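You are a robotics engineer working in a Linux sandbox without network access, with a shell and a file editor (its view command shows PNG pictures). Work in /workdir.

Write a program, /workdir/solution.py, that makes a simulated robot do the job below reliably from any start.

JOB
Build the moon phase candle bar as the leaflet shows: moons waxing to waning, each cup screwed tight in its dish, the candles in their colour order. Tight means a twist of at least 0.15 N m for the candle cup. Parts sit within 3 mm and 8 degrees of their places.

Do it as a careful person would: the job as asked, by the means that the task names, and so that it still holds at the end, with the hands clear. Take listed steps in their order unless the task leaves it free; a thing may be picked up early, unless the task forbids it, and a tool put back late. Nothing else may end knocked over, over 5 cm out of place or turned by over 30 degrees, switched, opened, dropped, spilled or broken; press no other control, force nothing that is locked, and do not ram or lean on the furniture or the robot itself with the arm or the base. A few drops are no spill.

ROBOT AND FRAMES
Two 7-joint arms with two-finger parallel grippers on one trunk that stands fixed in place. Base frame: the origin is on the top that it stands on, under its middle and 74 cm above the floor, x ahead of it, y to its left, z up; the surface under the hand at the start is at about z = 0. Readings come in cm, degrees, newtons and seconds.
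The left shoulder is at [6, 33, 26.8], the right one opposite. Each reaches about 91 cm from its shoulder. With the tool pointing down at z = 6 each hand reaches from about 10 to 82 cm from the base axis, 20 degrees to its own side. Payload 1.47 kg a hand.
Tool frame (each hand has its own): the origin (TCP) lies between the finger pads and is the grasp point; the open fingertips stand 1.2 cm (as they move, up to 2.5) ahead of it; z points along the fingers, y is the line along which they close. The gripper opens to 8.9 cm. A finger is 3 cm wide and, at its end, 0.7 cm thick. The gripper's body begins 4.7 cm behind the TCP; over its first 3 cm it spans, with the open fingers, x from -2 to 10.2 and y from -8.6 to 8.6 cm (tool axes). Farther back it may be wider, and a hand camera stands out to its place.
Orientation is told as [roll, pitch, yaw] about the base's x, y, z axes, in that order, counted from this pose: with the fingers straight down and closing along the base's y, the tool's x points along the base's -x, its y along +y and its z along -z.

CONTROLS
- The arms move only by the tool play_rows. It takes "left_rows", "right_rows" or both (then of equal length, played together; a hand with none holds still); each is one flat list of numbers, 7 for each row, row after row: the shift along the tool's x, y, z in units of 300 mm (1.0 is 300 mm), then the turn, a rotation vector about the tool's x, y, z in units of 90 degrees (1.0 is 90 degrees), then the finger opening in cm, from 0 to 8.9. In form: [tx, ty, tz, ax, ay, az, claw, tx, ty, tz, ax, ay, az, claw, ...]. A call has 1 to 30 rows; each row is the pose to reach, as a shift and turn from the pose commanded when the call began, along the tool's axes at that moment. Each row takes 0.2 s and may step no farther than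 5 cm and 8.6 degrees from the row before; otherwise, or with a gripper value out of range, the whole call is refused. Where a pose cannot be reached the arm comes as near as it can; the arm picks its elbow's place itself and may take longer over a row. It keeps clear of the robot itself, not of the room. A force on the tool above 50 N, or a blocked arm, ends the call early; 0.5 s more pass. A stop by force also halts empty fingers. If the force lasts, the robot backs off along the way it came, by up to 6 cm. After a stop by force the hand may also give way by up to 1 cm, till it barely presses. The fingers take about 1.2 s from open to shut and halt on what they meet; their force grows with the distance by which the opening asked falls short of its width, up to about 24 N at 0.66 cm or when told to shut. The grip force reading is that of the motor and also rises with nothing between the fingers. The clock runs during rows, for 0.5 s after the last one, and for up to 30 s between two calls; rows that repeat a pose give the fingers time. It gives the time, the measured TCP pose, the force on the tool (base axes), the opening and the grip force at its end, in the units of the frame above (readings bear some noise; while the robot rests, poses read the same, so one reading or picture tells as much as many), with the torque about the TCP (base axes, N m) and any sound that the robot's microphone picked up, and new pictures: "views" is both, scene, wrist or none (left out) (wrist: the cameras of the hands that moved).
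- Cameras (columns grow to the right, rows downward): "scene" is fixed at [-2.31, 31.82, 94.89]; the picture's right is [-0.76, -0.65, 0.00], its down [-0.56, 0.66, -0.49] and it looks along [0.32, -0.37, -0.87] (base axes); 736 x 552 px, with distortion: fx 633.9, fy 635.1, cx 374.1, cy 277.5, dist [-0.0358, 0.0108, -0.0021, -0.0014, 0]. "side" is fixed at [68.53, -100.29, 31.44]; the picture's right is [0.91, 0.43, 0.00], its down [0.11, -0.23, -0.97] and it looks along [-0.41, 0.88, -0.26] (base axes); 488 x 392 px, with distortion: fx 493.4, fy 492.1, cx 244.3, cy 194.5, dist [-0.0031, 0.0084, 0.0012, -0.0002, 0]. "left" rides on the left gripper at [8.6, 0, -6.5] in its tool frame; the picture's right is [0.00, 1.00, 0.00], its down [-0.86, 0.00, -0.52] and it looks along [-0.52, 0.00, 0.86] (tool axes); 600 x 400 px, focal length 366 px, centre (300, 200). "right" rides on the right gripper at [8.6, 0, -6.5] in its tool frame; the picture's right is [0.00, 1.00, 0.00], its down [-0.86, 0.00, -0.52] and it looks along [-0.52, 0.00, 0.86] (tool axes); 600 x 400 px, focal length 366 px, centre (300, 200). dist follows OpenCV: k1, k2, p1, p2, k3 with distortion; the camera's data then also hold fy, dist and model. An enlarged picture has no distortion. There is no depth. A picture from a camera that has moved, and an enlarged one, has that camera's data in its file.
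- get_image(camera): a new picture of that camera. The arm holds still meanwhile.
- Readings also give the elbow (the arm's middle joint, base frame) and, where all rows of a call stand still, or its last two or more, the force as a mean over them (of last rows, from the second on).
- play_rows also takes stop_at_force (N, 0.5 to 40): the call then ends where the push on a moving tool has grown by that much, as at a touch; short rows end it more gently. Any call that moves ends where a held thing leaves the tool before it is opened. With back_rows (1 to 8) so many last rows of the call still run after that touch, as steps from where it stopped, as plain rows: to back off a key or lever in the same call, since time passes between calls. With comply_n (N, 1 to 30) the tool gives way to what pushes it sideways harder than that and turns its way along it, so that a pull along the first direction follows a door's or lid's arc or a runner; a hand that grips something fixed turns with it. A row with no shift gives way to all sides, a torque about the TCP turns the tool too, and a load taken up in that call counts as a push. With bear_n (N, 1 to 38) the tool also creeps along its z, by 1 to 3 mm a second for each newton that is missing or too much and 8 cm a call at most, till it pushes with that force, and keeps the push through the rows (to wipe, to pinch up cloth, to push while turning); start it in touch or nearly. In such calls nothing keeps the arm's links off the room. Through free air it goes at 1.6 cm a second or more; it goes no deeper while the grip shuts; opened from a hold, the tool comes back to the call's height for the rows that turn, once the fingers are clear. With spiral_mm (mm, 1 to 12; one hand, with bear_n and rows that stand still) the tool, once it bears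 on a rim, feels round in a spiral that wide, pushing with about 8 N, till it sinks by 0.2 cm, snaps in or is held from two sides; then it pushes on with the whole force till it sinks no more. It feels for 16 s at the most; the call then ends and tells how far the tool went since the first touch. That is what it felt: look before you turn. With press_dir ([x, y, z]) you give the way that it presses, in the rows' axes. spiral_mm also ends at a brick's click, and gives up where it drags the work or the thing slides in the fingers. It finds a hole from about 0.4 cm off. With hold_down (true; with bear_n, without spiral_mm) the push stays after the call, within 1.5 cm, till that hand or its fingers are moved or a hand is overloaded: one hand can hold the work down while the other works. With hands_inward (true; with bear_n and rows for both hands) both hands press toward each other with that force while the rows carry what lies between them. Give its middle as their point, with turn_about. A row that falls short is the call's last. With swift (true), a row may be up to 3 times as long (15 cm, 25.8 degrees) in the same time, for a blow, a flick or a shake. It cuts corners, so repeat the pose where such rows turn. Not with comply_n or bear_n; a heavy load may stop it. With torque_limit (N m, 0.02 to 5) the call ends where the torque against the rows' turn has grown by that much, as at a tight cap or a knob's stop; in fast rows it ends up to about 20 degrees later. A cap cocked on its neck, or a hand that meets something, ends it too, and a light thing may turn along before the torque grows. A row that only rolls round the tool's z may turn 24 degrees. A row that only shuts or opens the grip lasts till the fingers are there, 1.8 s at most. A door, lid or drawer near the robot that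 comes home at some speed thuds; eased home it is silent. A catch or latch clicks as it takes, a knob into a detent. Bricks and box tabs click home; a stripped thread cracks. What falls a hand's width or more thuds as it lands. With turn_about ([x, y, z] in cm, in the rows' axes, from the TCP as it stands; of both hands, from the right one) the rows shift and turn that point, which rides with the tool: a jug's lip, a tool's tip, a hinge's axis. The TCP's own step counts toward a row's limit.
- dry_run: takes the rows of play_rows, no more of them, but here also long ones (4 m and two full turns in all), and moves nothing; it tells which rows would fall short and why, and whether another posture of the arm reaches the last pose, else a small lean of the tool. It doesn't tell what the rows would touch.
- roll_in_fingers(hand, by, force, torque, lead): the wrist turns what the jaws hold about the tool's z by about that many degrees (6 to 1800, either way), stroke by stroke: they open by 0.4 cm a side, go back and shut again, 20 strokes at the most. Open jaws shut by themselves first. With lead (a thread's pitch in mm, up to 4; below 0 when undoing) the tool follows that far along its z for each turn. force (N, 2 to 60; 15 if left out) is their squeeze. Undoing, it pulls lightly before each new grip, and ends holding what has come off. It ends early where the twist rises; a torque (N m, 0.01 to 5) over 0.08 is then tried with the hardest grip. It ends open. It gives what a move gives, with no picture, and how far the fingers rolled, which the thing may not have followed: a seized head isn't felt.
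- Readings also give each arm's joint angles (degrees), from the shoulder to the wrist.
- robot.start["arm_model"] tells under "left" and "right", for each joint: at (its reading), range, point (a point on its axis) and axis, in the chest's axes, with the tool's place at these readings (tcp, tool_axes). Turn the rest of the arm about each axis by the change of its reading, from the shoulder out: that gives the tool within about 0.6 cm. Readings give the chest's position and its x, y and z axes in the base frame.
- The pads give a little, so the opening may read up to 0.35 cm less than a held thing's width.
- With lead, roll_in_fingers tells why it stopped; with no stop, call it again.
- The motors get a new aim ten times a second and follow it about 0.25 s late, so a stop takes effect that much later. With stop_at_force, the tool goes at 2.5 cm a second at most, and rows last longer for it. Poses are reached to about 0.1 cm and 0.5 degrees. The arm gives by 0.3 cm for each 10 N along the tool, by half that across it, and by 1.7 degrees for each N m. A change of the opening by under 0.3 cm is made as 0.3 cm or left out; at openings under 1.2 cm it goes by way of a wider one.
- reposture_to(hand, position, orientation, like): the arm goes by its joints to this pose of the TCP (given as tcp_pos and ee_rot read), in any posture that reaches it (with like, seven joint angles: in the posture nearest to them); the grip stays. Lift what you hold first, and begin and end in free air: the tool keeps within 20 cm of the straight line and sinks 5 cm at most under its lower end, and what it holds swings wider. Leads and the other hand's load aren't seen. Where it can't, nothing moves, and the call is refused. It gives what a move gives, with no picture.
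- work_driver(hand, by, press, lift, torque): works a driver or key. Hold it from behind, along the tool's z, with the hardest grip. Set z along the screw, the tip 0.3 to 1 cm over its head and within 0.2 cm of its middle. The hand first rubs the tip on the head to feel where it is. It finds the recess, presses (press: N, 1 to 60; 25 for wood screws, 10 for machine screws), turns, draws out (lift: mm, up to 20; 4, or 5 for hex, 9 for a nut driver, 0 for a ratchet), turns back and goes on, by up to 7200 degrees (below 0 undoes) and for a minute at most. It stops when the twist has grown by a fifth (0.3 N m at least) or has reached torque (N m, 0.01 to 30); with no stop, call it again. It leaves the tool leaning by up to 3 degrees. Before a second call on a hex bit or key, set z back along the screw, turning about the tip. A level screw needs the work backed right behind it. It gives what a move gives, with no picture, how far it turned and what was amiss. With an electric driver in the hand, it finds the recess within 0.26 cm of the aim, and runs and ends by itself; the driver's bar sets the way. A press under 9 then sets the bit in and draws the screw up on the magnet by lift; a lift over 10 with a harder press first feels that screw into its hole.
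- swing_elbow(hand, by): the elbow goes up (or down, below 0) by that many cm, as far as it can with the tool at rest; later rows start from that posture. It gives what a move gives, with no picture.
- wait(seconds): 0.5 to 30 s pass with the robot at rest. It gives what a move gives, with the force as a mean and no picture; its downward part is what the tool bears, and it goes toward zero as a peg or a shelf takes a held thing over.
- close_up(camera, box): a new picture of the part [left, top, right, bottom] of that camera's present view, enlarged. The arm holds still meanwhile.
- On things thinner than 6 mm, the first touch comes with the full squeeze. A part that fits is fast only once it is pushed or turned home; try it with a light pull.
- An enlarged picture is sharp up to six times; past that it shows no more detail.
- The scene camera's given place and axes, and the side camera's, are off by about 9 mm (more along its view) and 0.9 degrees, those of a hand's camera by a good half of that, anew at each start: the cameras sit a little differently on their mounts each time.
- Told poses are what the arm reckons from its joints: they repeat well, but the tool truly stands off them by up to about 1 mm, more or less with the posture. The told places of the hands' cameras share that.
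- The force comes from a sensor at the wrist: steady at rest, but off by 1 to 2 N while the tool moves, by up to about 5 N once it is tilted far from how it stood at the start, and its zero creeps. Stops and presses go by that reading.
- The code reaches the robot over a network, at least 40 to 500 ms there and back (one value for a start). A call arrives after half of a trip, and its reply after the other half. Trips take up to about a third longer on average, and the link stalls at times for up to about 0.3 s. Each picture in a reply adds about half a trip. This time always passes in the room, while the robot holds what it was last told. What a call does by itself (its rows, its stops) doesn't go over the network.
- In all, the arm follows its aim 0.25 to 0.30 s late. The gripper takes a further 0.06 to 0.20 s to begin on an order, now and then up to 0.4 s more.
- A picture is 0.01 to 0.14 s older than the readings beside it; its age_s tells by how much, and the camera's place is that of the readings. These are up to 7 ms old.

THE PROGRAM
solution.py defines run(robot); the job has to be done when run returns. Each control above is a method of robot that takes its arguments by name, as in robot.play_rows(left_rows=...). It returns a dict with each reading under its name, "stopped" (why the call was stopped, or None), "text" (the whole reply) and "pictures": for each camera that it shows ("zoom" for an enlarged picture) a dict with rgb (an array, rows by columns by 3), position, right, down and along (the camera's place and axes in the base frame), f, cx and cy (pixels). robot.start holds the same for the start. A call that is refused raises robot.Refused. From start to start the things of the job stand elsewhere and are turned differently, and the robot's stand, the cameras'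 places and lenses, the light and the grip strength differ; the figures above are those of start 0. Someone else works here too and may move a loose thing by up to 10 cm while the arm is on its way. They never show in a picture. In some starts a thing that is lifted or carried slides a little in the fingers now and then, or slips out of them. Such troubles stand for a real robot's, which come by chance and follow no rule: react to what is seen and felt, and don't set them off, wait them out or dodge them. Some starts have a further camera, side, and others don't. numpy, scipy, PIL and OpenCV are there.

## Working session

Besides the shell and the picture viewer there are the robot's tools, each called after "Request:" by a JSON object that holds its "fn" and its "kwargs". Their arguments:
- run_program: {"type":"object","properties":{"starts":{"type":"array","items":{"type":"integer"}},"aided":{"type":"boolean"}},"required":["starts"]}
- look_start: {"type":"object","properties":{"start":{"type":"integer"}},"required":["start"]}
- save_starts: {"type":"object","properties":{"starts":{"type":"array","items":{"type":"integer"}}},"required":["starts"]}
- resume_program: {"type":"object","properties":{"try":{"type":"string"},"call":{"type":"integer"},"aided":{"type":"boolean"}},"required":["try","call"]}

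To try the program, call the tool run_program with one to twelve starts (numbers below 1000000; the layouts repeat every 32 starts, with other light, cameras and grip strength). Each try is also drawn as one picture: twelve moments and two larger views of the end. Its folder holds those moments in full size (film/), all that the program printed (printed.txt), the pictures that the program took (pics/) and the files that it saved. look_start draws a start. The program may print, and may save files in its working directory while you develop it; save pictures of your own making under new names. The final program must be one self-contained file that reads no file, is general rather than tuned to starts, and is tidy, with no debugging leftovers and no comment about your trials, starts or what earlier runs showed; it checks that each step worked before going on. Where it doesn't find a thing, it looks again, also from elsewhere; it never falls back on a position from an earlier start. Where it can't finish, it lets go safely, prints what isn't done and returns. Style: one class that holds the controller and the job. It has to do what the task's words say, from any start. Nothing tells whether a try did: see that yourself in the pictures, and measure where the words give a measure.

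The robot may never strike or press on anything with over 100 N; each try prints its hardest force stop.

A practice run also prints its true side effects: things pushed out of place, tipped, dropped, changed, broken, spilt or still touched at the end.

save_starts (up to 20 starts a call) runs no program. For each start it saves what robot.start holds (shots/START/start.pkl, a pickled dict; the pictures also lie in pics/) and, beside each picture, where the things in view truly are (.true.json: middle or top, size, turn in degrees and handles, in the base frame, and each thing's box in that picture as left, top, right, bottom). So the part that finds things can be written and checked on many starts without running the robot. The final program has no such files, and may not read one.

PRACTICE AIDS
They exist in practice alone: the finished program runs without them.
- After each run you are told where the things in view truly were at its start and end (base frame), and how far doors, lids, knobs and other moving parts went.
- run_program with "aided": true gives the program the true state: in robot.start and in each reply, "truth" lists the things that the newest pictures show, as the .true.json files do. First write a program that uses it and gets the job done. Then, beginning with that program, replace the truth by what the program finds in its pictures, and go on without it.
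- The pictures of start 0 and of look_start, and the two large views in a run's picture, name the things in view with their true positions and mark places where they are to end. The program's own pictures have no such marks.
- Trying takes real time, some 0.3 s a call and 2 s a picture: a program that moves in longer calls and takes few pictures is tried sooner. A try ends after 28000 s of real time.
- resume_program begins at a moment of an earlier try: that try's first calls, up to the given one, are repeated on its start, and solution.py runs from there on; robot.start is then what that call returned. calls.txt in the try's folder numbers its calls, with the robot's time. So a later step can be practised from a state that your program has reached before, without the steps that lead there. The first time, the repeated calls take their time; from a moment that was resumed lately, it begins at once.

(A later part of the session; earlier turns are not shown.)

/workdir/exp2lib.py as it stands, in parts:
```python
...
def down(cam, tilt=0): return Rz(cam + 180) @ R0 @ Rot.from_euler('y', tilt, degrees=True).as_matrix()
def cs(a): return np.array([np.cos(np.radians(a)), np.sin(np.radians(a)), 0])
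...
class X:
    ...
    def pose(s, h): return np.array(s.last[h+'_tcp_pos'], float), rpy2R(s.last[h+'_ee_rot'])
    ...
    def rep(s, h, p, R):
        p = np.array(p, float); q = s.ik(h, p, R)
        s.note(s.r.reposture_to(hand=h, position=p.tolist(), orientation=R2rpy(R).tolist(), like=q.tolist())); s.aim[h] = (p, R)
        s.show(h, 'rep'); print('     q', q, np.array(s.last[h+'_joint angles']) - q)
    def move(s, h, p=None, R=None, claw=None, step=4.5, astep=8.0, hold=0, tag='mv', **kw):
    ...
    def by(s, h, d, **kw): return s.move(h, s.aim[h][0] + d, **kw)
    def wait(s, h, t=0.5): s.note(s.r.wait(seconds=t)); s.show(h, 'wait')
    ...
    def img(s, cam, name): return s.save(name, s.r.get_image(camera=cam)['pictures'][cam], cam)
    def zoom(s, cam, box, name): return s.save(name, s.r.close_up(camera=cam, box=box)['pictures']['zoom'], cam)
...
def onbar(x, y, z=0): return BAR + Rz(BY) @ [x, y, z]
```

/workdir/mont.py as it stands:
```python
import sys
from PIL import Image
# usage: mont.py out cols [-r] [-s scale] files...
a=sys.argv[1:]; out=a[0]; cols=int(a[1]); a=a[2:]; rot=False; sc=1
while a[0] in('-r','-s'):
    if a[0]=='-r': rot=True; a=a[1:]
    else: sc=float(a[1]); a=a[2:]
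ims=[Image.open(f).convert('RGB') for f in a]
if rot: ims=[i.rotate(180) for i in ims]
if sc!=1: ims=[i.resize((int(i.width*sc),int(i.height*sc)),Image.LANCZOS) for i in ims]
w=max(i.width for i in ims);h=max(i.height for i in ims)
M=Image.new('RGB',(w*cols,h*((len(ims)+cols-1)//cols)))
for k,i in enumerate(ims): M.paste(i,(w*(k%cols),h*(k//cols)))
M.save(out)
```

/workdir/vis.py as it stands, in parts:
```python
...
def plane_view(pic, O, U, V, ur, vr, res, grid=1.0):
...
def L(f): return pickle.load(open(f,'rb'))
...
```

Request:
{"fn": "run_program", "kwargs": {"starts": [0]}}

```text
start 0: the program ran to its end; ended at 57 s after 47 calls; force stops 0; side effects: none; picture: runs/008_start0/film.png
truly, at the start (base frame, cm): candle bar middle [26.5, -11.5, 1.7], turned -88.0 degrees; crescent moon middle [39.4, 4.6, 4.1], turned -85.0 degrees; half moon middle [38.5, -46.5, 4.1], turned 90.0 degrees; gibbous moon middle [38.5, 15.8, 4.1], turned -85.0 degrees; full moon middle [38.9, 10.7, 4.1], turned -85.0 degrees; gibbous moon middle [38.5, -40.6, 4.1], turned -90.0 degrees; half moon middle [39.8, 0.1, 4.1], turned 95.0 degrees; crescent moon middle [38.5, -33.6, 4.1], turned -90.0 degrees; drip dish middle [38.8, 28.7, 0.6], turned -113.0 degrees; drip dish middle [11.7, -20.6, 0.6], turned -16.0 degrees; drip dish middle [46.4, -43.7, 0.6], turned 52.0 degrees; drip dish middle [32.5, -60.0, 0.6], turned 168.0 degrees; chime candle middle [39.8, -18.8, 5.6], turned -92.0 degrees; chime candle middle [40.0, -13.6, 5.6], turned -92.0 degrees; chime candle middle [39.5, -24.0, 5.6], turned -92.0 degrees; chime candle middle [40.2, -8.4, 5.6], turned -92.0 degrees
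truly, at the end (base frame, cm): candle bar middle [26.5, -11.5, 1.7], turned -88.0 degrees; crescent moon middle [29.6, 5.5, 4.3], turned -88.0 degrees; half moon middle [38.5, -46.5, 4.1], turned 90.0 degrees; gibbous moon middle [38.5, 15.8, 4.1], turned -85.0 degrees; full moon middle [38.9, 10.7, 4.1], turned -85.0 degrees; gibbous moon middle [38.5, -40.6, 4.1], turned -90.0 degrees; half moon middle [39.8, 0.1, 4.1], turned 95.0 degrees; crescent moon middle [38.5, -33.6, 4.1], turned -90.0 degrees; drip dish middle [38.8, 28.7, 0.6], turned -113.0 degrees; drip dish middle [11.7, -20.6, 0.6], turned -16.0 degrees; drip dish middle [46.4, -43.7, 0.6], turned 52.0 degrees; drip dish middle [32.5, -60.0, 0.6], turned 168.0 degrees; chime candle middle [39.8, -18.8, 5.6], turned -92.0 degrees; chime candle middle [40.0, -13.6, 5.6], turned -92.0 degrees; chime candle middle [39.5, -24.0, 5.6], turned -92.0 degrees; chime candle middle [40.2, -8.4, 5.6], turned -92.0 degrees
  7.82] err [-0.02 -0.    0.02] [ 0.1   0.01 -0.1 ] F [0.0, 0.0, -0.2] T [0.0, 0.0, 0.01] w 0.8 24.1  
mv t 28.8 [39.42  4.13 15.82] err [-0.02 -0.02  0.02] [ 0.2   0.02 -0.1 ] F [0.1, -0.2, -0.2] T [0.03, 0.02, 0.01] w 0.8 23.7  
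mv t 30.9 [29.54  5.06 14.2 ] err [-0.04  0.05  0.  ] [-0.09 -0.2  -0.02] F [0.1, 0.0, -0.1] T [0.01, 0.03, 0.0] w 0.8 24.0  
mv t 33.3 [29.58  5.04  8.46] err [ 0.    0.03 -0.04] [ 0.   -0.1  -0.02] F [-0.1, -0.1, 0.0] T [0.02, -0.01, 0.0] w 0.8 24.0  
mv t 35.0 [29.56  5.06  8.29] err [-0.02  0.05 -0.01] [ 0.   -0.1  -0.02] F [0.0, 0.0, 0.1] T [-0.02, -0.01, 0.0] w 0.8 23.3  
mv t 36.5 [29.58  5.07  8.11] err [0.   0.06 0.01] [ 0.   -0.1  -0.02] F [0.1, 0.0, 0.1] T [0.0, 0.01, 0.0] w 0.8 23.3  
mv t 37.8 [29.57  5.06  7.89] err [-0.01  0.05 -0.01] [ 0.   -0.1  -0.02] F [-0.1, -0.1, 0.1] T [0.01, -0.01, 0.01] w 0.8 23.7  
mv t 39.2 [29.58  5.04  7.69] err [ 0.    0.03 -0.01] [ 0.   -0.1  -0.02] F [-0.6, 0.1, 0.8] T [0.01, 0.02, 0.02] w 0.8 23.2  
mv t 40.6 [29.56  5.05  7.49] err [-0.02  0.04 -0.01] [ 0.1  -0.1  -0.02] F [0.4, -0.2, -0.6] T [0.0, 0.06, 0.01] w 0.8 23.5  
mv t 42.0 [29.58  5.04  7.32] err [0.   0.03 0.02] [ 0.   -0.1  -0.02] F [0.0, 0.1, 0.0] T [-0.02, 0.0, 0.0] w 0.8 23.6  
mv t 43.4 [29.56  5.04  7.11] err [-0.02  0.03  0.01] [ 0.   -0.1  -0.02] F [0.0, 0.0, 0.1] T [-0.01, 0.01, 0.01] w 0.8 23.9  
mv t 44.8 [29.56  5.05  6.93] err [-0.02  0.04  0.03] [ 0.   -0.1  -0.02] F [0.2, -0.1, 0.0] T [0.0, 0.03, 0.01] w 0.8 23.7  
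mv t 46.1 [29.57  5.02  6.8 ] err [-0.01  0.01  0.1 ] [ 0.1  -0.1  -0.02] F [-0.6, 0.7, 2.8] T [0.04, 0.06, 0.01] w 0.8 23.5  
mv t 47.5 [29.58  5.    6.8 ] err [ 0.   -0.01  0.3 ] [ 0.2   0.01 -0.02] F [-2.1, 2.3, 7.8] T [0.12, 0.11, 0.03] w 0.8 24.2  
mv t 49.3 [29.58  5.01  6.8 ] err [ 0.  -0.   0.1] [ 0.1  -0.1  -0.02] F [-0.8, 1.2, 3.2] T [0.03, 0.08, 0.02] w 0.8 23.4  
mv t 50.7 [29.57  5.04  6.9 ] err [-0.01  0.03  0.  ] [ 0.   -0.1  -0.02] F [0.0, 0.2, -0.2] T [0.0, 0.04, 0.0] w 0.8 24.1  
mv t 52.1 [29.59  5.04  7.1 ] err [ 0.01  0.03 -0.  ] [ 0.   -0.1  -0.02] F [0.0, 0.2, 0.1] T [-0.01, 0.04, 0.0] w 0.8 24.0  
mv t 53.5 [29.58  5.02  6.83] err [0.   0.01 0.13] [ 0.1  -0.1  -0.02] F [-0.7, 0.7, 2.9] T [0.08, 0.08, 0.01] w 0.8 23.4  
mv t 54.8 [29.58  5.02  6.68] err [ 0.    0.01 -0.02] [ 0.1  -0.1  -0.02] F [0.2, 0.0, 0.2] T [-0.01, 0.03, 0.01] w 3.04 0.2  
mv t 56.2 [29.57  5.05 14.73] err [-0.01  0.04  0.03] [ 0.   -0.1  -0.02] F [0.1, 0.2, -0.1] T [-0.04, 0.02, -0.01] w 3.04 0.0
```

```bash
cd /workdir; r=$(ls -d runs/* | tail -1); cat $r/printed.txt | head -24; python3 mont.py tmp/m.png 3 -s 0.8 $r/[ab]?.png
```

```text
rep t 3.2 [ 30.01 -55.04  30.03] err [ 0.01 -0.04  0.03] [-0.03  0.22 -0.2 ] F [0.0, 0.0, -0.1] T [0.01, 0.01, -0.01] w 8.87 0.1  
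     q [-42.51 -30.11   0.   133.02   0.    77.09 -22.51] [ 1.51  0.21 -1.1  -0.22 -0.7   0.11  0.81]
wait t 4.5 [ 30.02 -55.02  30.02] err [ 0.02 -0.02  0.02] [-0.03  0.22  0.  ] F [0.0, 0.1, -0.1] T [-0.01, 0.0, 0.0] w 8.87 0.2  
rep t 7.7 [39.44  4.12 17.95] err [ 0.   -0.03 -0.05] [ 0.2   0.02 -0.1 ] F [0.1, 0.1, 0.1] T [-0.01, 0.02, 0.0] w 8.87 0.0  
     q [ 40.78  -2.06   0.   127.59  -0.01  54.47 -44.22] [-1.78  0.06  1.9  -0.09 -0.09  0.13  0.02]
wait t 8.9 [39.45  4.15 17.97] err [ 0.01 -0.   -0.03] [ 0.1   0.01 -0.1 ] F [0.2, 0.0, 0.1] T [0.0, 0.03, 0.0] w 8.87 0.0  
wait t 10.2 [39.45  4.15 17.97] err [ 0.01 -0.   -0.03] [ 0.1   0.01 -0.1 ] F [0.2, -0.1, 0.2] T [0.01, 0.04, 0.0] w 8.87 0.0  
mv t 11.1 [39.49  4.08 17.93] err [-0.05 -0.07 -0.07] [ 0.1   0.01 -0.1 ] F [0.2, 0.1, 0.2] T [-0.01, 0.03, 0.0] w 8.87 0.1  
wait t 12.4 [39.49  4.08 17.94] err [-0.05 -0.07 -0.06] [ 0.1   0.01 -0.1 ] F [0.1, 0.2, 0.1] T [-0.03, 0.02, 0.0] w 8.87 0.0  
mv t 13.4 [39.44  4.19 17.95] err [ 0.    0.04 -0.05] [ 0.1   0.01 -0.1 ] F [0.3, 0.0, 0.1] T [-0.02, 0.05, 0.0] w 8.87 0.0  
wait t 14.7 [39.44  4.19 17.94] err [ 0.    0.04 -0.06] [ 0.1   0.01 -0.1 ] F [0.3, -0.1, 0.1] T [0.0, 0.04, 0.0] w 8.87 0.0  
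mv t 16.7 [39.44  4.19 17.94] err [ 0.    0.04 -0.06] [ 0.1   0.01 -0.1 ] F [0.3, 0.1, 0.1] T [-0.02, 0.04, 0.0] w 2.99 0.1  
mv t 18.4 [39.5   4.12  6.63] err [ 0.06 -0.03  0.03] [ 0.19  0.12 -0.1 ] F [0.1, 0.0, 0.0] T [-0.01, -0.01, 0.01] w 2.99 0.0  
wait t 19.7 [39.45  4.16  6.63] err [0.01 0.01 0.03] [ 0.1   0.01 -0.1 ] F [-0.1, 0.0, 0.0] T [0.01, -0.02, 0.0] w 2.99 0.1  
mv t 21.7 [39.45  4.17  6.62] err [0.01 0.02 0.02] [ 0.1   0.01 -0.1 ] F [0.0, 0.0, 0.2] T [0.0, 0.0, 0.0] w 0.8 23.6  
wait t 22.9 [39.45  4.16  6.62] err [0.01 0.01 0.02] [ 0.1   0.01 -0.1 ] F [-0.2, -0.2, 0.0] T [0.04, -0.02, 0.0] w 0.8 24.1  
mv t 24.7 [39.43  4.16  7.01] err [-0.01  0.01  0.01] [ 0.1   0.01 -0.1 ] F [-0.1, 0.0, 0.0] T [0.0, -0.03, 0.01] w 0.8 24.0  
mv t 26.1 [39.44  4.16  7.41] err [0.   0.01 0.01] [ 0.1   0.01 -0.1 ] F [0.0, 0.0, -0.1] T [0.0, -0.02, 0.01] w 0.8 24.4  
mv t 27.5 [39.42  4.15  7.82] err [-0.02 -0.    0.02] [ 0.1   0.01 -0.1 ] F [0.0, 0.0, -0.2] T [0.0, 0.0, 0.01] w 0.8 24.1  
mv t 28.8 [39.42  4.13 15.82] err [-0.02 -0.02  0.02] [ 0.2   0.02 -0.1 ] F [0.1, -0.2, -0.2] T [0.03, 0.02, 0.01] w 0.8 23.7  
mv t 30.9 [29.54  5.06 14.2 ] err [-0.04  0.05  0.  ] [-0.09 -0.2  -0.02] F [0.1, 0.0, -0.1] T [0.01, 0.03, 0.0] w 0.8 24.0  
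mv t 33.3 [29.58  5.04  8.46] err [ 0.    0.03 -0.04] [ 0.   -0.1  -0.02] F [-0.1, -0.1, 0.0] T [0.02, -0.01, 0.0] w 0.8 24.0  
mv t 35.0 [29.56  5.06  8.29] err [-0.02  0.05 -0.01] [ 0.   -0.1  -0.02] F [0.0, 0.0, 0.1] T [-0.02, -0.01, 0.0] w 0.8 23.3  
mv t 36.5 [29.58  5.07  8.11] err [0.   0.06 0.01] [ 0.   -0.1  -0.02] F [0.1, 0.0, 0.1] T [0.0, 0.01, 0.0] w 0.8 23.3  
```

View /workdir/tmp/m.png

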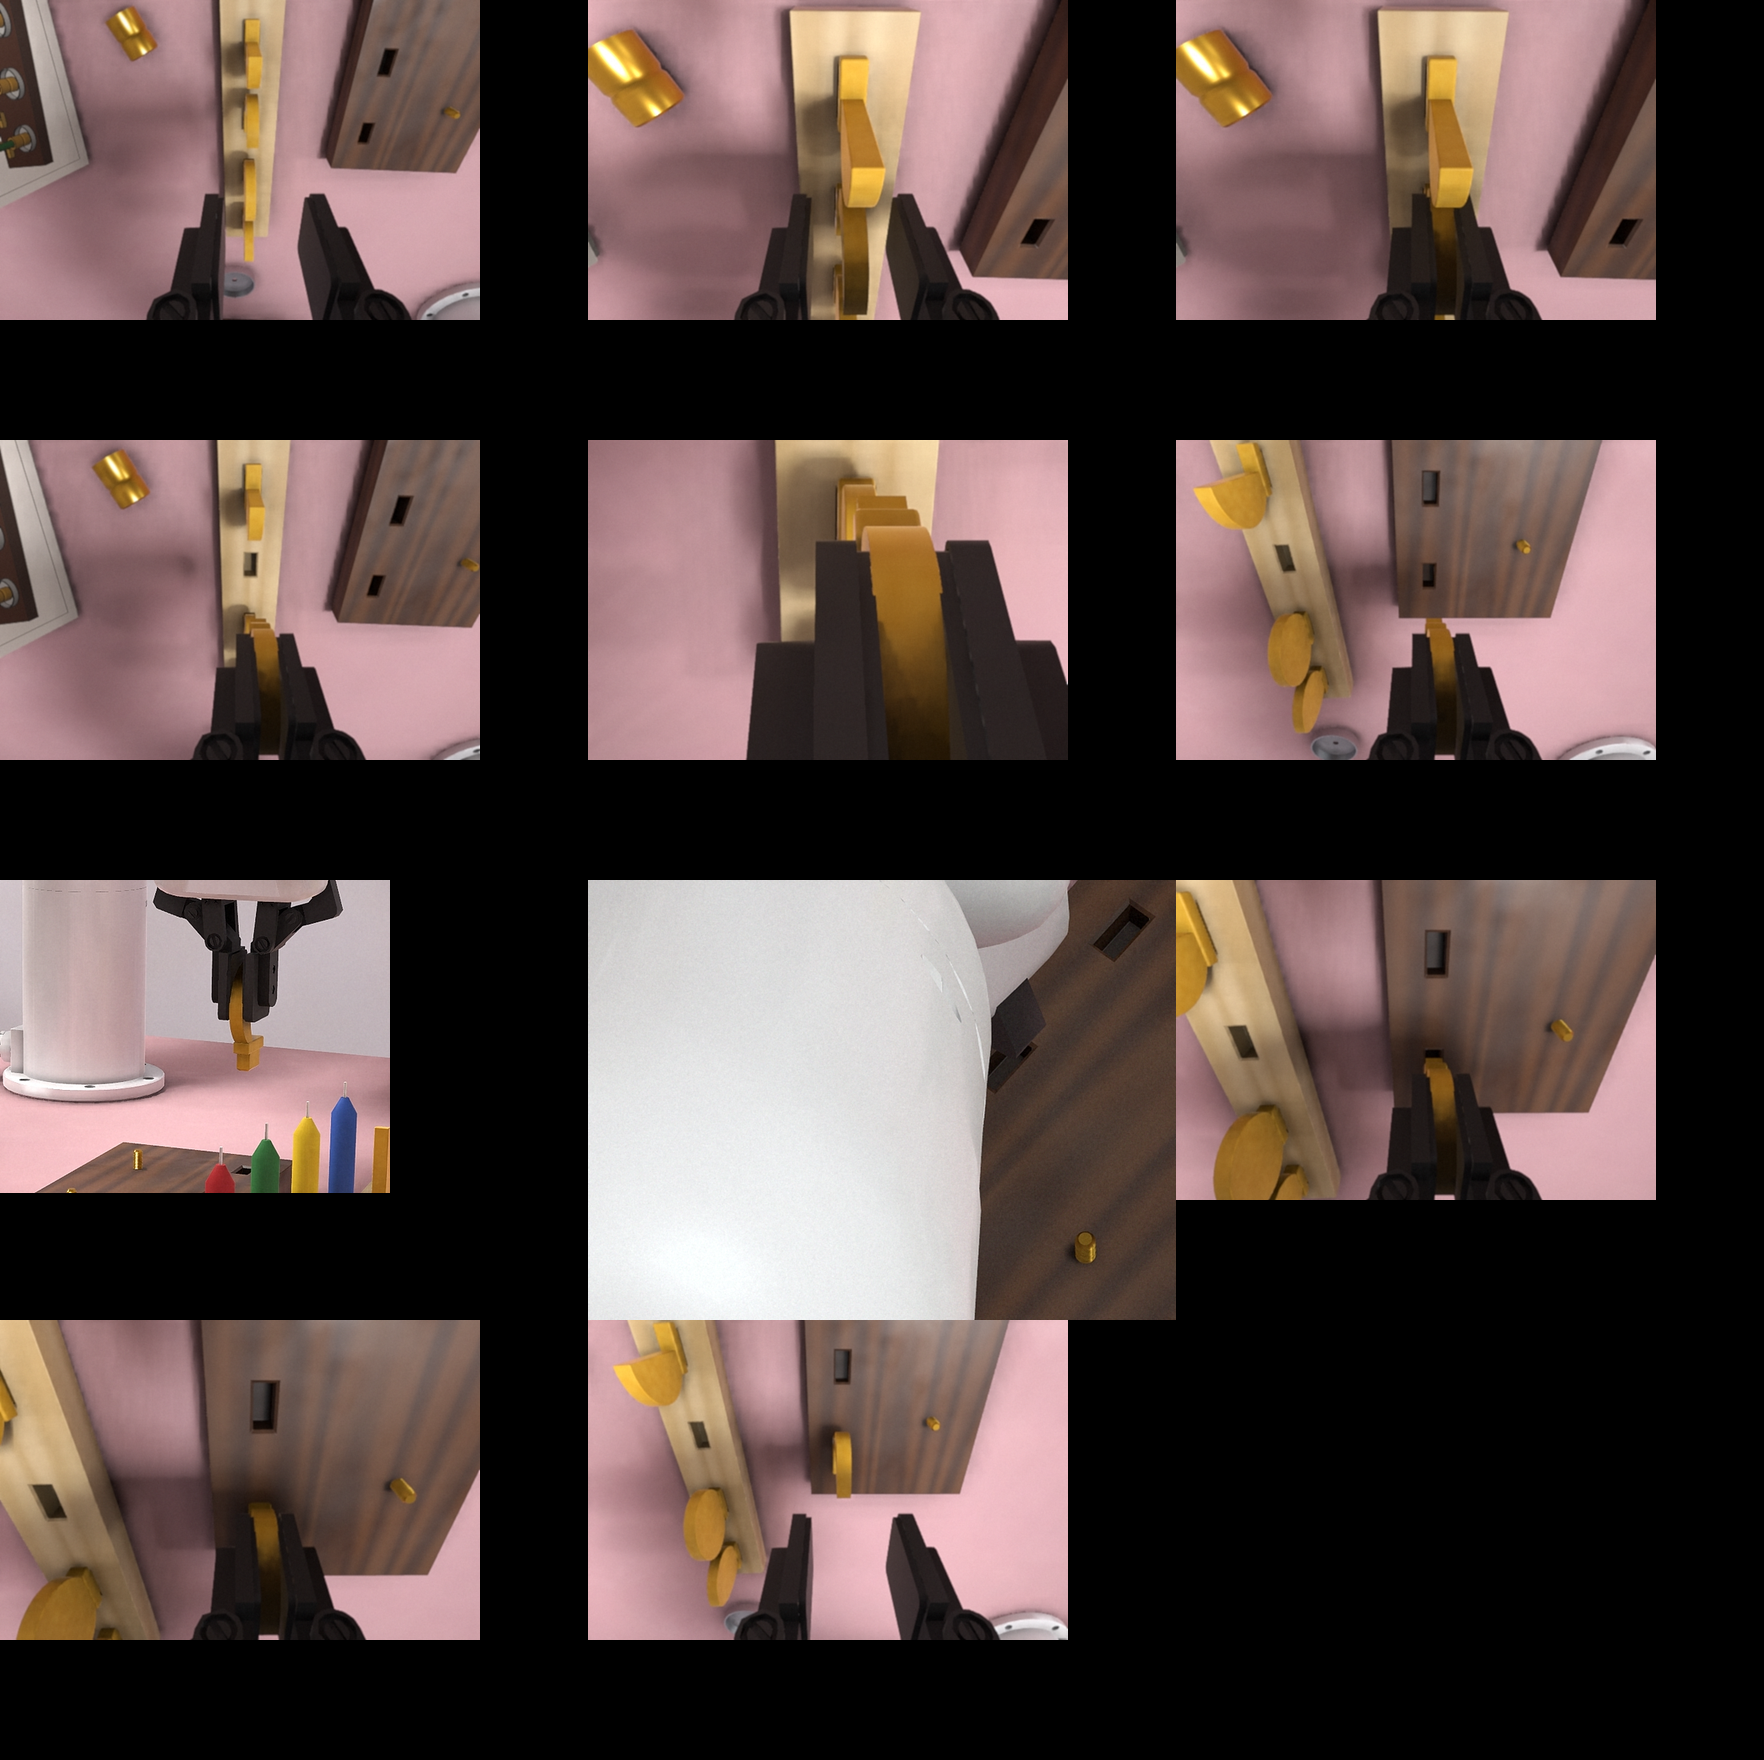

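```bash
cd /workdir; cat >> vis.py <<'EOF'
from scipy.spatial.transform import Rotation as Rot
CN=Rot.from_euler('ZXY',[90,-31.12,0],degrees=True).as_matrix()
CAL0={'right':[0.265,-0.102,-1.294,0.174,-0.366,0.13],'left':[-0.977,0.26,0.099,-0.365,0.281,0.143]}
def fix(p,h=None):
    h=h or p['hand']; d=np.array(CAL0[h]); p=dict(p)
    P0=p['tcp'][0]+p['tcp'][1]@[8.62,0,-6.46]; C0=p['tcp'][1]@CN
    p['position']=P0+C0@d[:3]; C=C0@Rot.from_rotvec(d[3:],degrees=True).as_matrix()
    p['right'],p['down'],p['along']=C.T; p['cx']-=.5; p['cy']-=.5
    return p
EOF
python3 - <<'EOF'
from vis import *
a=plane_view(fix(L('runs/008_start0/a1.pkl')),[47,3,1.2],[0,-1,0],[1,0,0],(-4,4),(-4,4),0.016,1)
b=plane_view(fix(L('runs/007_start0/v00.pkl')),[28,-44,1.2],[0,-1,0],[1,0,0],(-4,4),(-4,4),0.016,1)
c=plane_view(fix(L('runs/007_start0/v12.pkl')),[11.7,-20.6,1.1],[0,-1,0],[1,0,0],(-4,4),(-4,4),0.016,1)
d=plane_view(fix(L('runs/007_start0/v04.pkl')),[11.7,-20.6,1.1],[0,-1,0],[1,0,0],(-4,4),(-4,4),0.016,1)
e=plane_view(fix(L('runs/008_start0/a3.pkl')),[47,3,1.2],[0,-1,0],[1,0,0],(-4,4),(-4,4),0.016,1)
f=plane_view(fix(L('runs/007_start0/v07.pkl')),[28,-44,1.2],[0,-1,0],[1,0,0],(-4,4),(-4,4),0.016,1)
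cv2.imwrite('tmp/m.png',np.vstack([np.hstack([a,b,c]),np.hstack([e,f,d])]))
EOF
```

```text
(no output)
```

View /workdir/tmp/m.png

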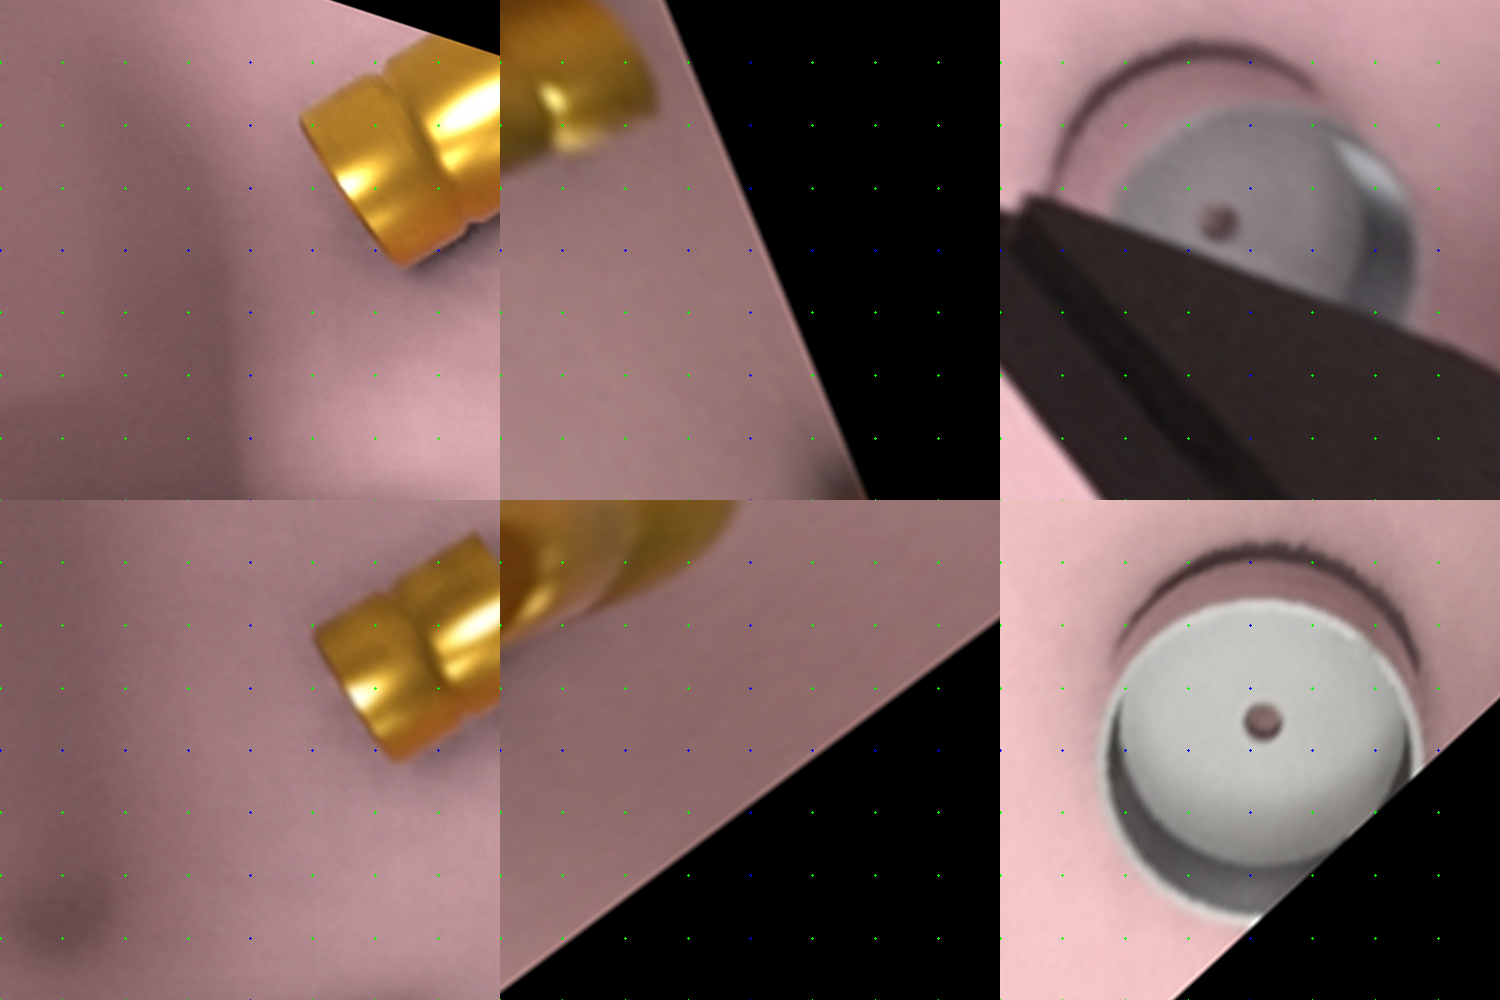

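```bash
cd /workdir; cat exp2lib.py > solution.py; cat >> solution.py <<'EOF'
def run(robot):
    x = X(robot); h = 'left'
    x.rep('right', [25, -60, 30], down(-50))
    d = np.array([38.8, 28.7, 0]); s = onbar(-15, -2.6)
    x.rep(h, d + 14*UP, down(0)); x.move(h, claw=6.5, tag=''); x.img(h, 'a0')
    x.move(h, d + 3.2*UP, tag=''); x.move(h, d + 2.0*UP, stop_at_force=3, tag='table'); z0 = x.pose(h)[0][2]
    x.move(h, d + (z0+0.35)*UP, tag=''); x.move(h, claw=4.4, tag='shut'); x.img(h, 'a1')
    x.by(h, [0, 0, 10], tag=''); x.img(h, 'a2')
    x.rep(h, s + 10*UP, down(BY + 90)); x.move(h, s + (z0 + 1.8)*UP, tag='')
    x.move(h, s + (z0 - .3)*UP, stop_at_force=3, tag='dish'); x.wait(h)
    x.move(h, claw=6.5, tag=''); x.by(h, [0, 0, 10], tag=''); x.img(h, 'a3')
    c = np.array([48.7, 0, 0])
    x.rep(h, c + 16*UP, down(-58)); x.move(h, claw=4.5, tag=''); x.zoom(h, [210, 40, 390, 160], 'a4')
    x.move(h, c + 2.8*UP, tag=''); x.move(h, claw=1.6, tag='shut'); x.by(h, [0, 0, 14], tag=''); x.img(h, 'a5')
    c = np.array([38, 30, 0]); a = 90
    x.rep(h, c + 14*UP, down(a)); x.move(h, c + 3.3*UP, tag=''); x.move(h, c + 2.5*UP, stop_at_force=2, tag='lay'); x.move(h, claw=4.5, tag='')
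    x.by(h, [0, 0, 10], tag=''); x.img(h, 'a6')
    R = down(a, -35); beta = 55
    A = c + cs(a)*(0.4 + 3*np.sin(np.radians(beta)) - 1.55) + 0.05*UP
    p = A - R @ [1.5, 0, 2.45]
    x.rep(h, p + 8*UP, R); x.img(h, 'a7'); x.move(h, p + 1*UP, tag=''); x.move(h, p, stop_at_force=3, tag='tilted'); x.move(h, claw=1.6, tag='shut')
    x.by(h, [0, 0, 8], tag=''); x.img(h, 'a8')
    bottom = R.T @ (c - cs(a)*1.55 + 1.25*UP - p); R2 = down(a, 55); p2 = c - R2 @ bottom
    x.rep(h, p2 + 8*UP, R2); x.move(h, p2 + .6*UP, tag=''); x.move(h, p2 - .4*UP, stop_at_force=2, tag='stand'); x.wait(h); x.img(h, 'a9')
    x.move(h, claw=4.5, tag=''); x.by(h, [0, 0, 8], tag='')
    x.rep(h, c + 12*UP, down(0)); x.img(h, 'b0'); x.rep(h, c + 12*UP - 5*cs(0), down(0)); x.zoom(h, [210, 0, 390, 120], 'b1')
EOF
```

```text
(no output)
```

Request:
{"fn": "run_program", "kwargs": {"starts": [0]}}

```text
start 0: the program ran to its end; ended at 71 s after 49 calls; force stops 1, the hardest at 50 N; side effects: none; picture: runs/009_start0/film.png
truly, at the start (base frame, cm): candle bar middle [26.5, -11.5, 1.7], turned -88.0 degrees; crescent moon middle [39.4, 4.6, 4.1], turned -85.0 degrees; half moon middle [38.5, -46.5, 4.1], turned 90.0 degrees; gibbous moon middle [38.5, 15.8, 4.1], turned -85.0 degrees; full moon middle [38.9, 10.7, 4.1], turned -85.0 degrees; gibbous moon middle [38.5, -40.6, 4.1], turned -90.0 degrees; half moon middle [39.8, 0.1, 4.1], turned 95.0 degrees; crescent moon middle [38.5, -33.6, 4.1], turned -90.0 degrees; drip dish middle [38.8, 28.7, 0.6], turned -113.0 degrees; drip dish middle [11.7, -20.6, 0.6], turned -16.0 degrees; drip dish middle [46.4, -43.7, 0.6], turned 52.0 degrees; drip dish middle [32.5, -60.0, 0.6], turned 168.0 degrees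; chime candle middle [39.8, -18.8, 5.6], turned -92.0 degrees; chime candle middle [40.0, -13.6, 5.6], turned -92.0 degrees; chime candle middle [39.5, -24.0, 5.6], turned -92.0 degrees; chime candle middle [40.2, -8.4, 5.6], turned -92.0 degrees
truly, at the end (base frame, cm): candle bar middle [26.5, -11.5, 1.7], turned -88.0 degrees; crescent moon middle [39.4, 4.6, 4.1], turned -85.0 degrees; half moon middle [38.5, -46.5, 4.1], turned 90.0 degrees; gibbous moon middle [38.5, 15.7, 4.1], turned -86.0 degrees; full moon middle [38.9, 10.7, 4.1], turned -85.0 degrees; gibbous moon middle [38.5, -40.6, 4.1], turned -90.0 degrees; half moon middle [39.8, 0.1, 4.1], turned 95.0 degrees; crescent moon middle [38.5, -33.6, 4.1], turned -90.0 degrees; drip dish middle [30.4, 29.1, 0.6], turned -116.0 degrees; drip dish middle [11.7, -20.6, 0.6], turned -16.0 degrees; drip dish middle [46.4, -43.7, 0.6], turned 52.0 degrees; drip dish middle [32.5, -60.0, 0.6], turned 168.0 degrees; chime candle middle [39.8, -18.8, 5.6], turned -92.0 degrees; chime candle middle [40.0, -13.6, 5.6], turned -92.0 degrees; chime candle middle [39.5, -24.0, 5.6], turned -92.0 degrees; chime candle middle [40.2, -8.4, 5.6], turned -92.0 degrees
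ol changed by as much as was asked; the commanded pose now lies on the row's line, as far along as the tool got ["stopped in row 1 (left hand): the force on the tool changed by as much as was asked; the commanded pose now lies on the row's line, as far along as the tool got"]
rep t 48.0 [38.   31.45 10.87] err [ 0.   -0.03 -0.05] [-0.1   0.16  0.09] F [-0.2, -0.2, 0.0] T [0.02, -0.02, 0.02] w 4.52 0.1  
     q [-17.06  -8.62   0.   150.82  40.8   57.04  44.31] [ 1.36  0.22 -1.3  -0.02 -0.   -0.04  0.19]
tilted t 50.7 [37.99 31.46  3.95] err [-0.01 -0.02  1.03] [0.8 0.  0.2] F [-1.5, -1.2, 3.6] T [0.42, -0.05, 0.15] w 4.52 0.1 stopped in row 1 (left hand): the force on the tool changed by as much as was asked; the commanded pose now lies on the row's line, as far along as the tool got ["stopped in row 1 (left hand): the force on the tool changed by as much as was asked; the commanded pose now lies on the row's line, as far along as the tool got"]
shut t 52.8 [38.04 31.54  3.98] err [0.05 0.08 0.03] [-0.3   0.08 -0.16] F [-1.5, -2.0, 4.7] T [0.41, -0.03, 0.19] w 2.28 23.1  
rep t 57.9 [38.03 28.28 11.04] err [ 0.03 -0.05  0.01] [-0.2  0.  -0.3] F [0.6, 0.1, -0.8] T [-0.06, 0.06, 0.08] w 2.28 23.2  
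     q [ 36.38   9.32  -0.   136.87 -42.38  78.1  152.74] [-4.88 -0.12  5.    0.03 -0.62  0.3   0.36]
stand t 60.1 [38.06 28.3   5.63] err [ 0.06 -0.03  3.  ] [ 0.  -0.  -0.1] F [0.9, 0.1, -0.5] T [-0.08, 0.08, 0.11] w 2.28 23.3 stopped in row 1 (left hand): the force on the tool changed by as much as was asked; the commanded pose now lies on the row's line, as far along as the tool got ['stops so far: 1, the hardest at 50 N', "stopped in row 1 (left hand): the force on the tool changed by as much as was asked; the commanded pose now lies on the row's line, as far along as the tool got"]
wait t 61.4 [38.06 28.3   5.63] err [0. 0. 0.] [0. 0. 0.] F [0.8, -0.3, -1.0] T [-0.02, 0.07, 0.08] w 2.28 23.2  ['stops so far: 1, the hardest at 50 N']
rep t 68.6 [38.05 29.98 11.94] err [ 0.05 -0.02 -0.06] [-0.2  0.1 -0.1] F [0.2, 0.0, 0.0] T [-0.01, 0.03, 0.01] w 4.49 0.1  ['stops so far: 1, the hardest at 50 N']
     q [  5.35 -19.13   0.   155.66  -0.01  43.47   5.35] [ 0.45  0.23 -0.5  -0.06  0.11 -0.07 -0.25]
rep t 70.2 [32.98 29.99 11.98] err [-0.02 -0.01 -0.02] [-0.2  0.  -0.1] F [0.3, -0.1, 0.1] T [0.01, 0.06, -0.01] w 4.49 0.0  ['stops so far: 1, the hardest at 50 N']
     q [  6.33 -31.07  -0.   164.52  -0.01  46.55   6.33] [-0.23 -0.13  0.1   0.18  0.41 -0.05 -0.43]
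```

```bash
cd /workdir; r=$(ls -d runs/* | tail -1); tail -1 $r/calls.txt; python3 mont.py tmp/m.png 4 -s 0.66 $r/[ab]?.png
```

```text
49 70.4 s close_up
```

View /workdir/tmp/m.png

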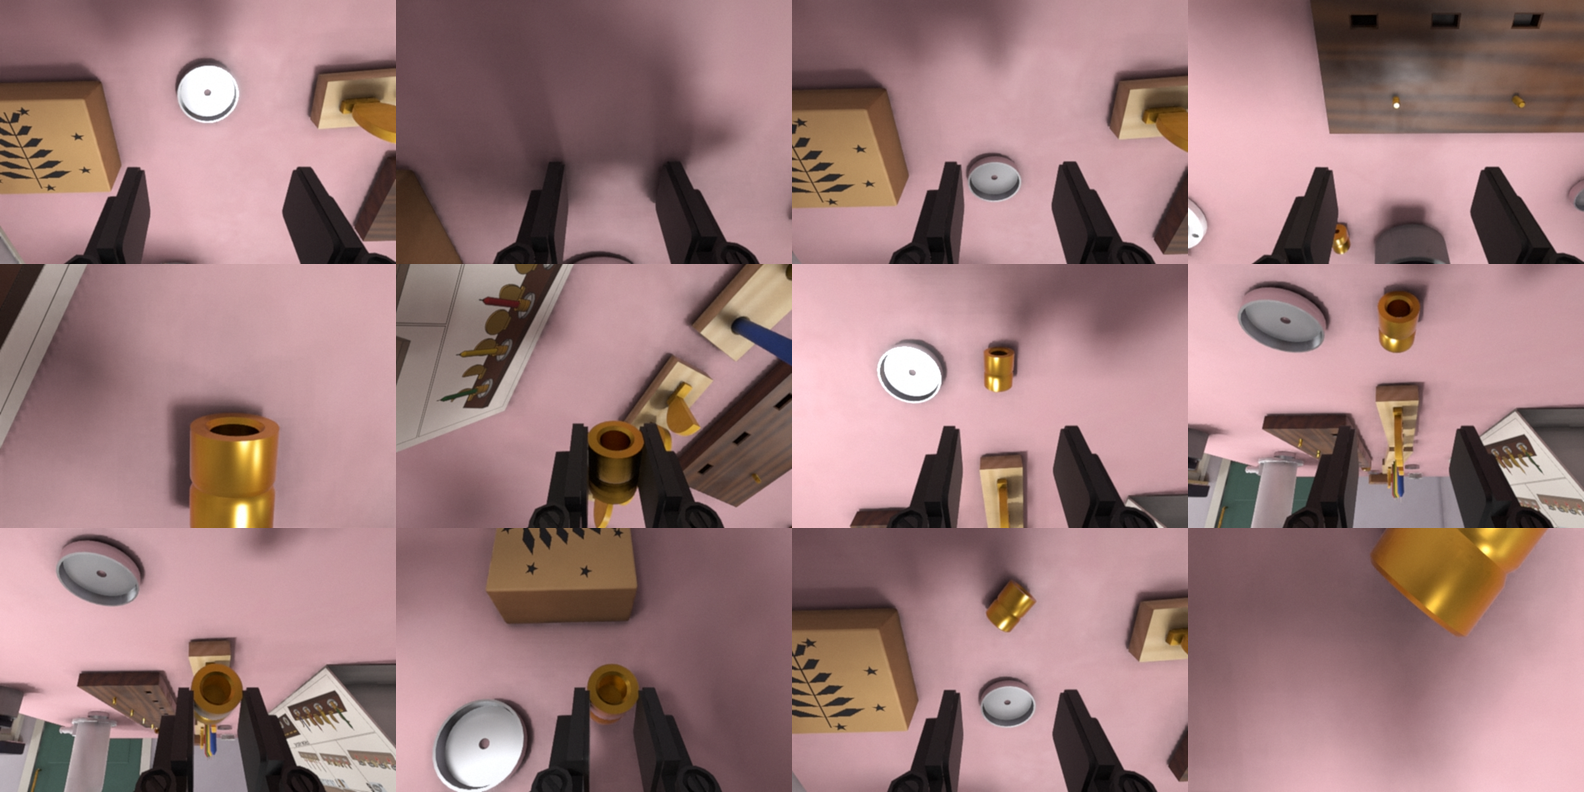

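```bash
cd /workdir; r=$(ls -d runs/* | tail -1); cut -c1-170 $r/printed.txt | grep -v ' q ' | head -9; sed -i 's/if not l.startswith((.left_., .right_., .t:., .chest.))/if not l.startswith(("left_", "right_", "t:", "chest", "stopped in", "stops so"))/; s/r\[.stopped.\] or .., *$/(r["stopped"] or "")[:70],/' exp2lib.py
cat exp2lib.py > solution.py; cat >> solution.py <<'EOF'
def run(robot):
    x = X(robot); h = 'left'
    x.rep('right', [25, -60, 30], down(-50))
    d = np.array([38.8, 28.7, 0]); s = onbar(-15, -2.6)
    x.rep(h, d + 14*UP, down(0)); x.move(h, claw=6.5, tag=''); x.img(h, 'a0')
    x.move(h, d + 8*UP, tag=''); x.img(h, 'a00'); x.move(h, d + 3.2*UP, tag=''); x.img(h, 'a01')
    d = np.array([30.4, 29.1, 0]); x.by(h, [0, 0, 5], tag=''); x.move(h, d + 8*UP, tag=''); x.move(h, d + 3.2*UP, tag='');  x.img(h, 'a02')
    x.move(h, d + 2.0*UP, stop_at_force=3, tag='table'); z0 = x.pose(h)[0][2]
    x.move(h, d + (z0+0.35)*UP, tag=''); x.move(h, claw=4.4, tag='shut'); x.img(h, 'a1')
    x.by(h, [0, 0, 10], tag=''); x.img(h, 'a2')
    x.rep(h, s + 10*UP, down(BY + 90)); x.move(h, s + (z0 + 1.8)*UP, tag='')
    x.move(h, s + (z0 - .3)*UP, stop_at_force=3, tag='dish'); x.wait(h)
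    x.move(h, claw=6.5, tag=''); x.by(h, [0, 0, 10], tag=''); x.img(h, 'a3')
    c = np.array([48.7, 0, 0])
    x.rep(h, c + 16*UP, down(-58)); x.move(h, claw=4.5, tag='')
    x.move(h, c + 2.8*UP, tag=''); x.move(h, claw=1.6, tag='shut'); x.by(h, [0, 0, 14], tag='')
    c = np.array([47, 31, 0]); a = 0
    x.rep(h, c + 14*UP, down(a)); x.move(h, c + 3.3*UP, tag=''); x.move(h, c + 2.5*UP, stop_at_force=2, tag='lay'); x.move(h, claw=4.5, tag='')
    x.by(h, [0, 0, 10], tag=''); x.img(h, 'a6')
    R = down(a, -35); beta = 55
    A = c + cs(a)*(0.4 + 3*np.sin(np.radians(beta)) - 1.55) + 0.05*UP
    p = A - R @ [1.5, 0, 2.45]
    x.rep(h, p + 8*UP, R); x.move(h, p + 1*UP, tag=''); x.move(h, p, stop_at_force=3, tag='tilted'); p = x.aim[h][0]; x.move(h, claw=1.6, tag='shut')
    x.by(h, [0, 0, 8], tag=''); x.img(h, 'a8')
    bottom = R.T @ (c - cs(a)*1.55 + 1.25*UP - p); R2 = down(a, 55); p2 = c - R2 @ bottom
    x.rep(h, p2 + 8*UP, R2); x.move(h, p2 + .6*UP, tag=''); x.move(h, p2 - .4*UP, stop_at_force=2, tag='stand'); x.wait(h); x.img(h, 'a9')
    x.move(h, claw=4.5, tag=''); x.by(h, [0, 0, 8], tag='')
    x.rep(h, c + 12*UP - 5*cs(0), down(0)); x.img(h, 'b0');  x.zoom(h, [210, 0, 390, 120], 'b1')
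EOF
```

```text
rep t 3.5 [ 25.01 -60.02  29.98] err [ 0.01 -0.02 -0.02] [ 0.27 -0.17 -0.  ] F [0.3, 0.0, -0.2] T [0.0, 0.04, -0.01] w 8.87 0.1  
rep t 7.8 [38.77 28.71 13.97] err [-0.03  0.01 -0.03] [-0.1  0.2  0. ] F [0.2, -0.1, 0.1] T [0.01, 0.04, 0.0] w 8.87 0.1  
table t 12.6 [38.75 28.73  2.03] err [-0.05  0.03  0.03] [-0.1  0.2 -0.1] F [0.1, -0.2, 0.1] T [0.03, 0.02, 0.0] w 6.48 0.1  
shut t 15.0 [38.84 28.69  2.38] err [ 0.04 -0.01  0.  ] [-0.1  0.1 -0.1] F [0.1, -0.1, 0.1] T [0.03, 0.02, 0.01] w 4.4 0.0  
rep t 19.2 [23.57  3.38 12.22] err [-0.06 -0.03  0.02] [ 0.1   0.   -0.12] F [0.3, 0.1, 0.1] T [0.0, 0.05, 0.0] w 4.4 0.0  
dish t 22.2 [23.59  3.37  4.56] err [-0.04 -0.04  0.63] [-0.    0.1  -0.12] F [0.2, -0.1, 0.2] T [0.02, 0.01, 0.01] w 4.4 0.1 stopped in row 1 (left hand): the force on t
wait t 23.4 [23.59  3.37  4.56] err [0. 0. 0.] [0. 0. 0.] F [0.1, -0.2, 0.6] T [0.02, -0.01, 0.01] w 4.4 0.1  
rep t 29.1 [48.75  0.01 15.96] err [ 0.05  0.01 -0.04] [ 0.05 -0.08  0.1 ] F [-0.1, 0.0, -0.1] T [0.0, -0.01, 0.01] w 6.48 0.0  
shut t 34.7 [48.68  0.03  2.8 ] err [-0.02  0.03  0.  ] [-0.03 -0.14  0.  ] F [0.1, 0.0, 0.1] T [0.0, 0.04, -0.01] w 2.36 23.8  
```

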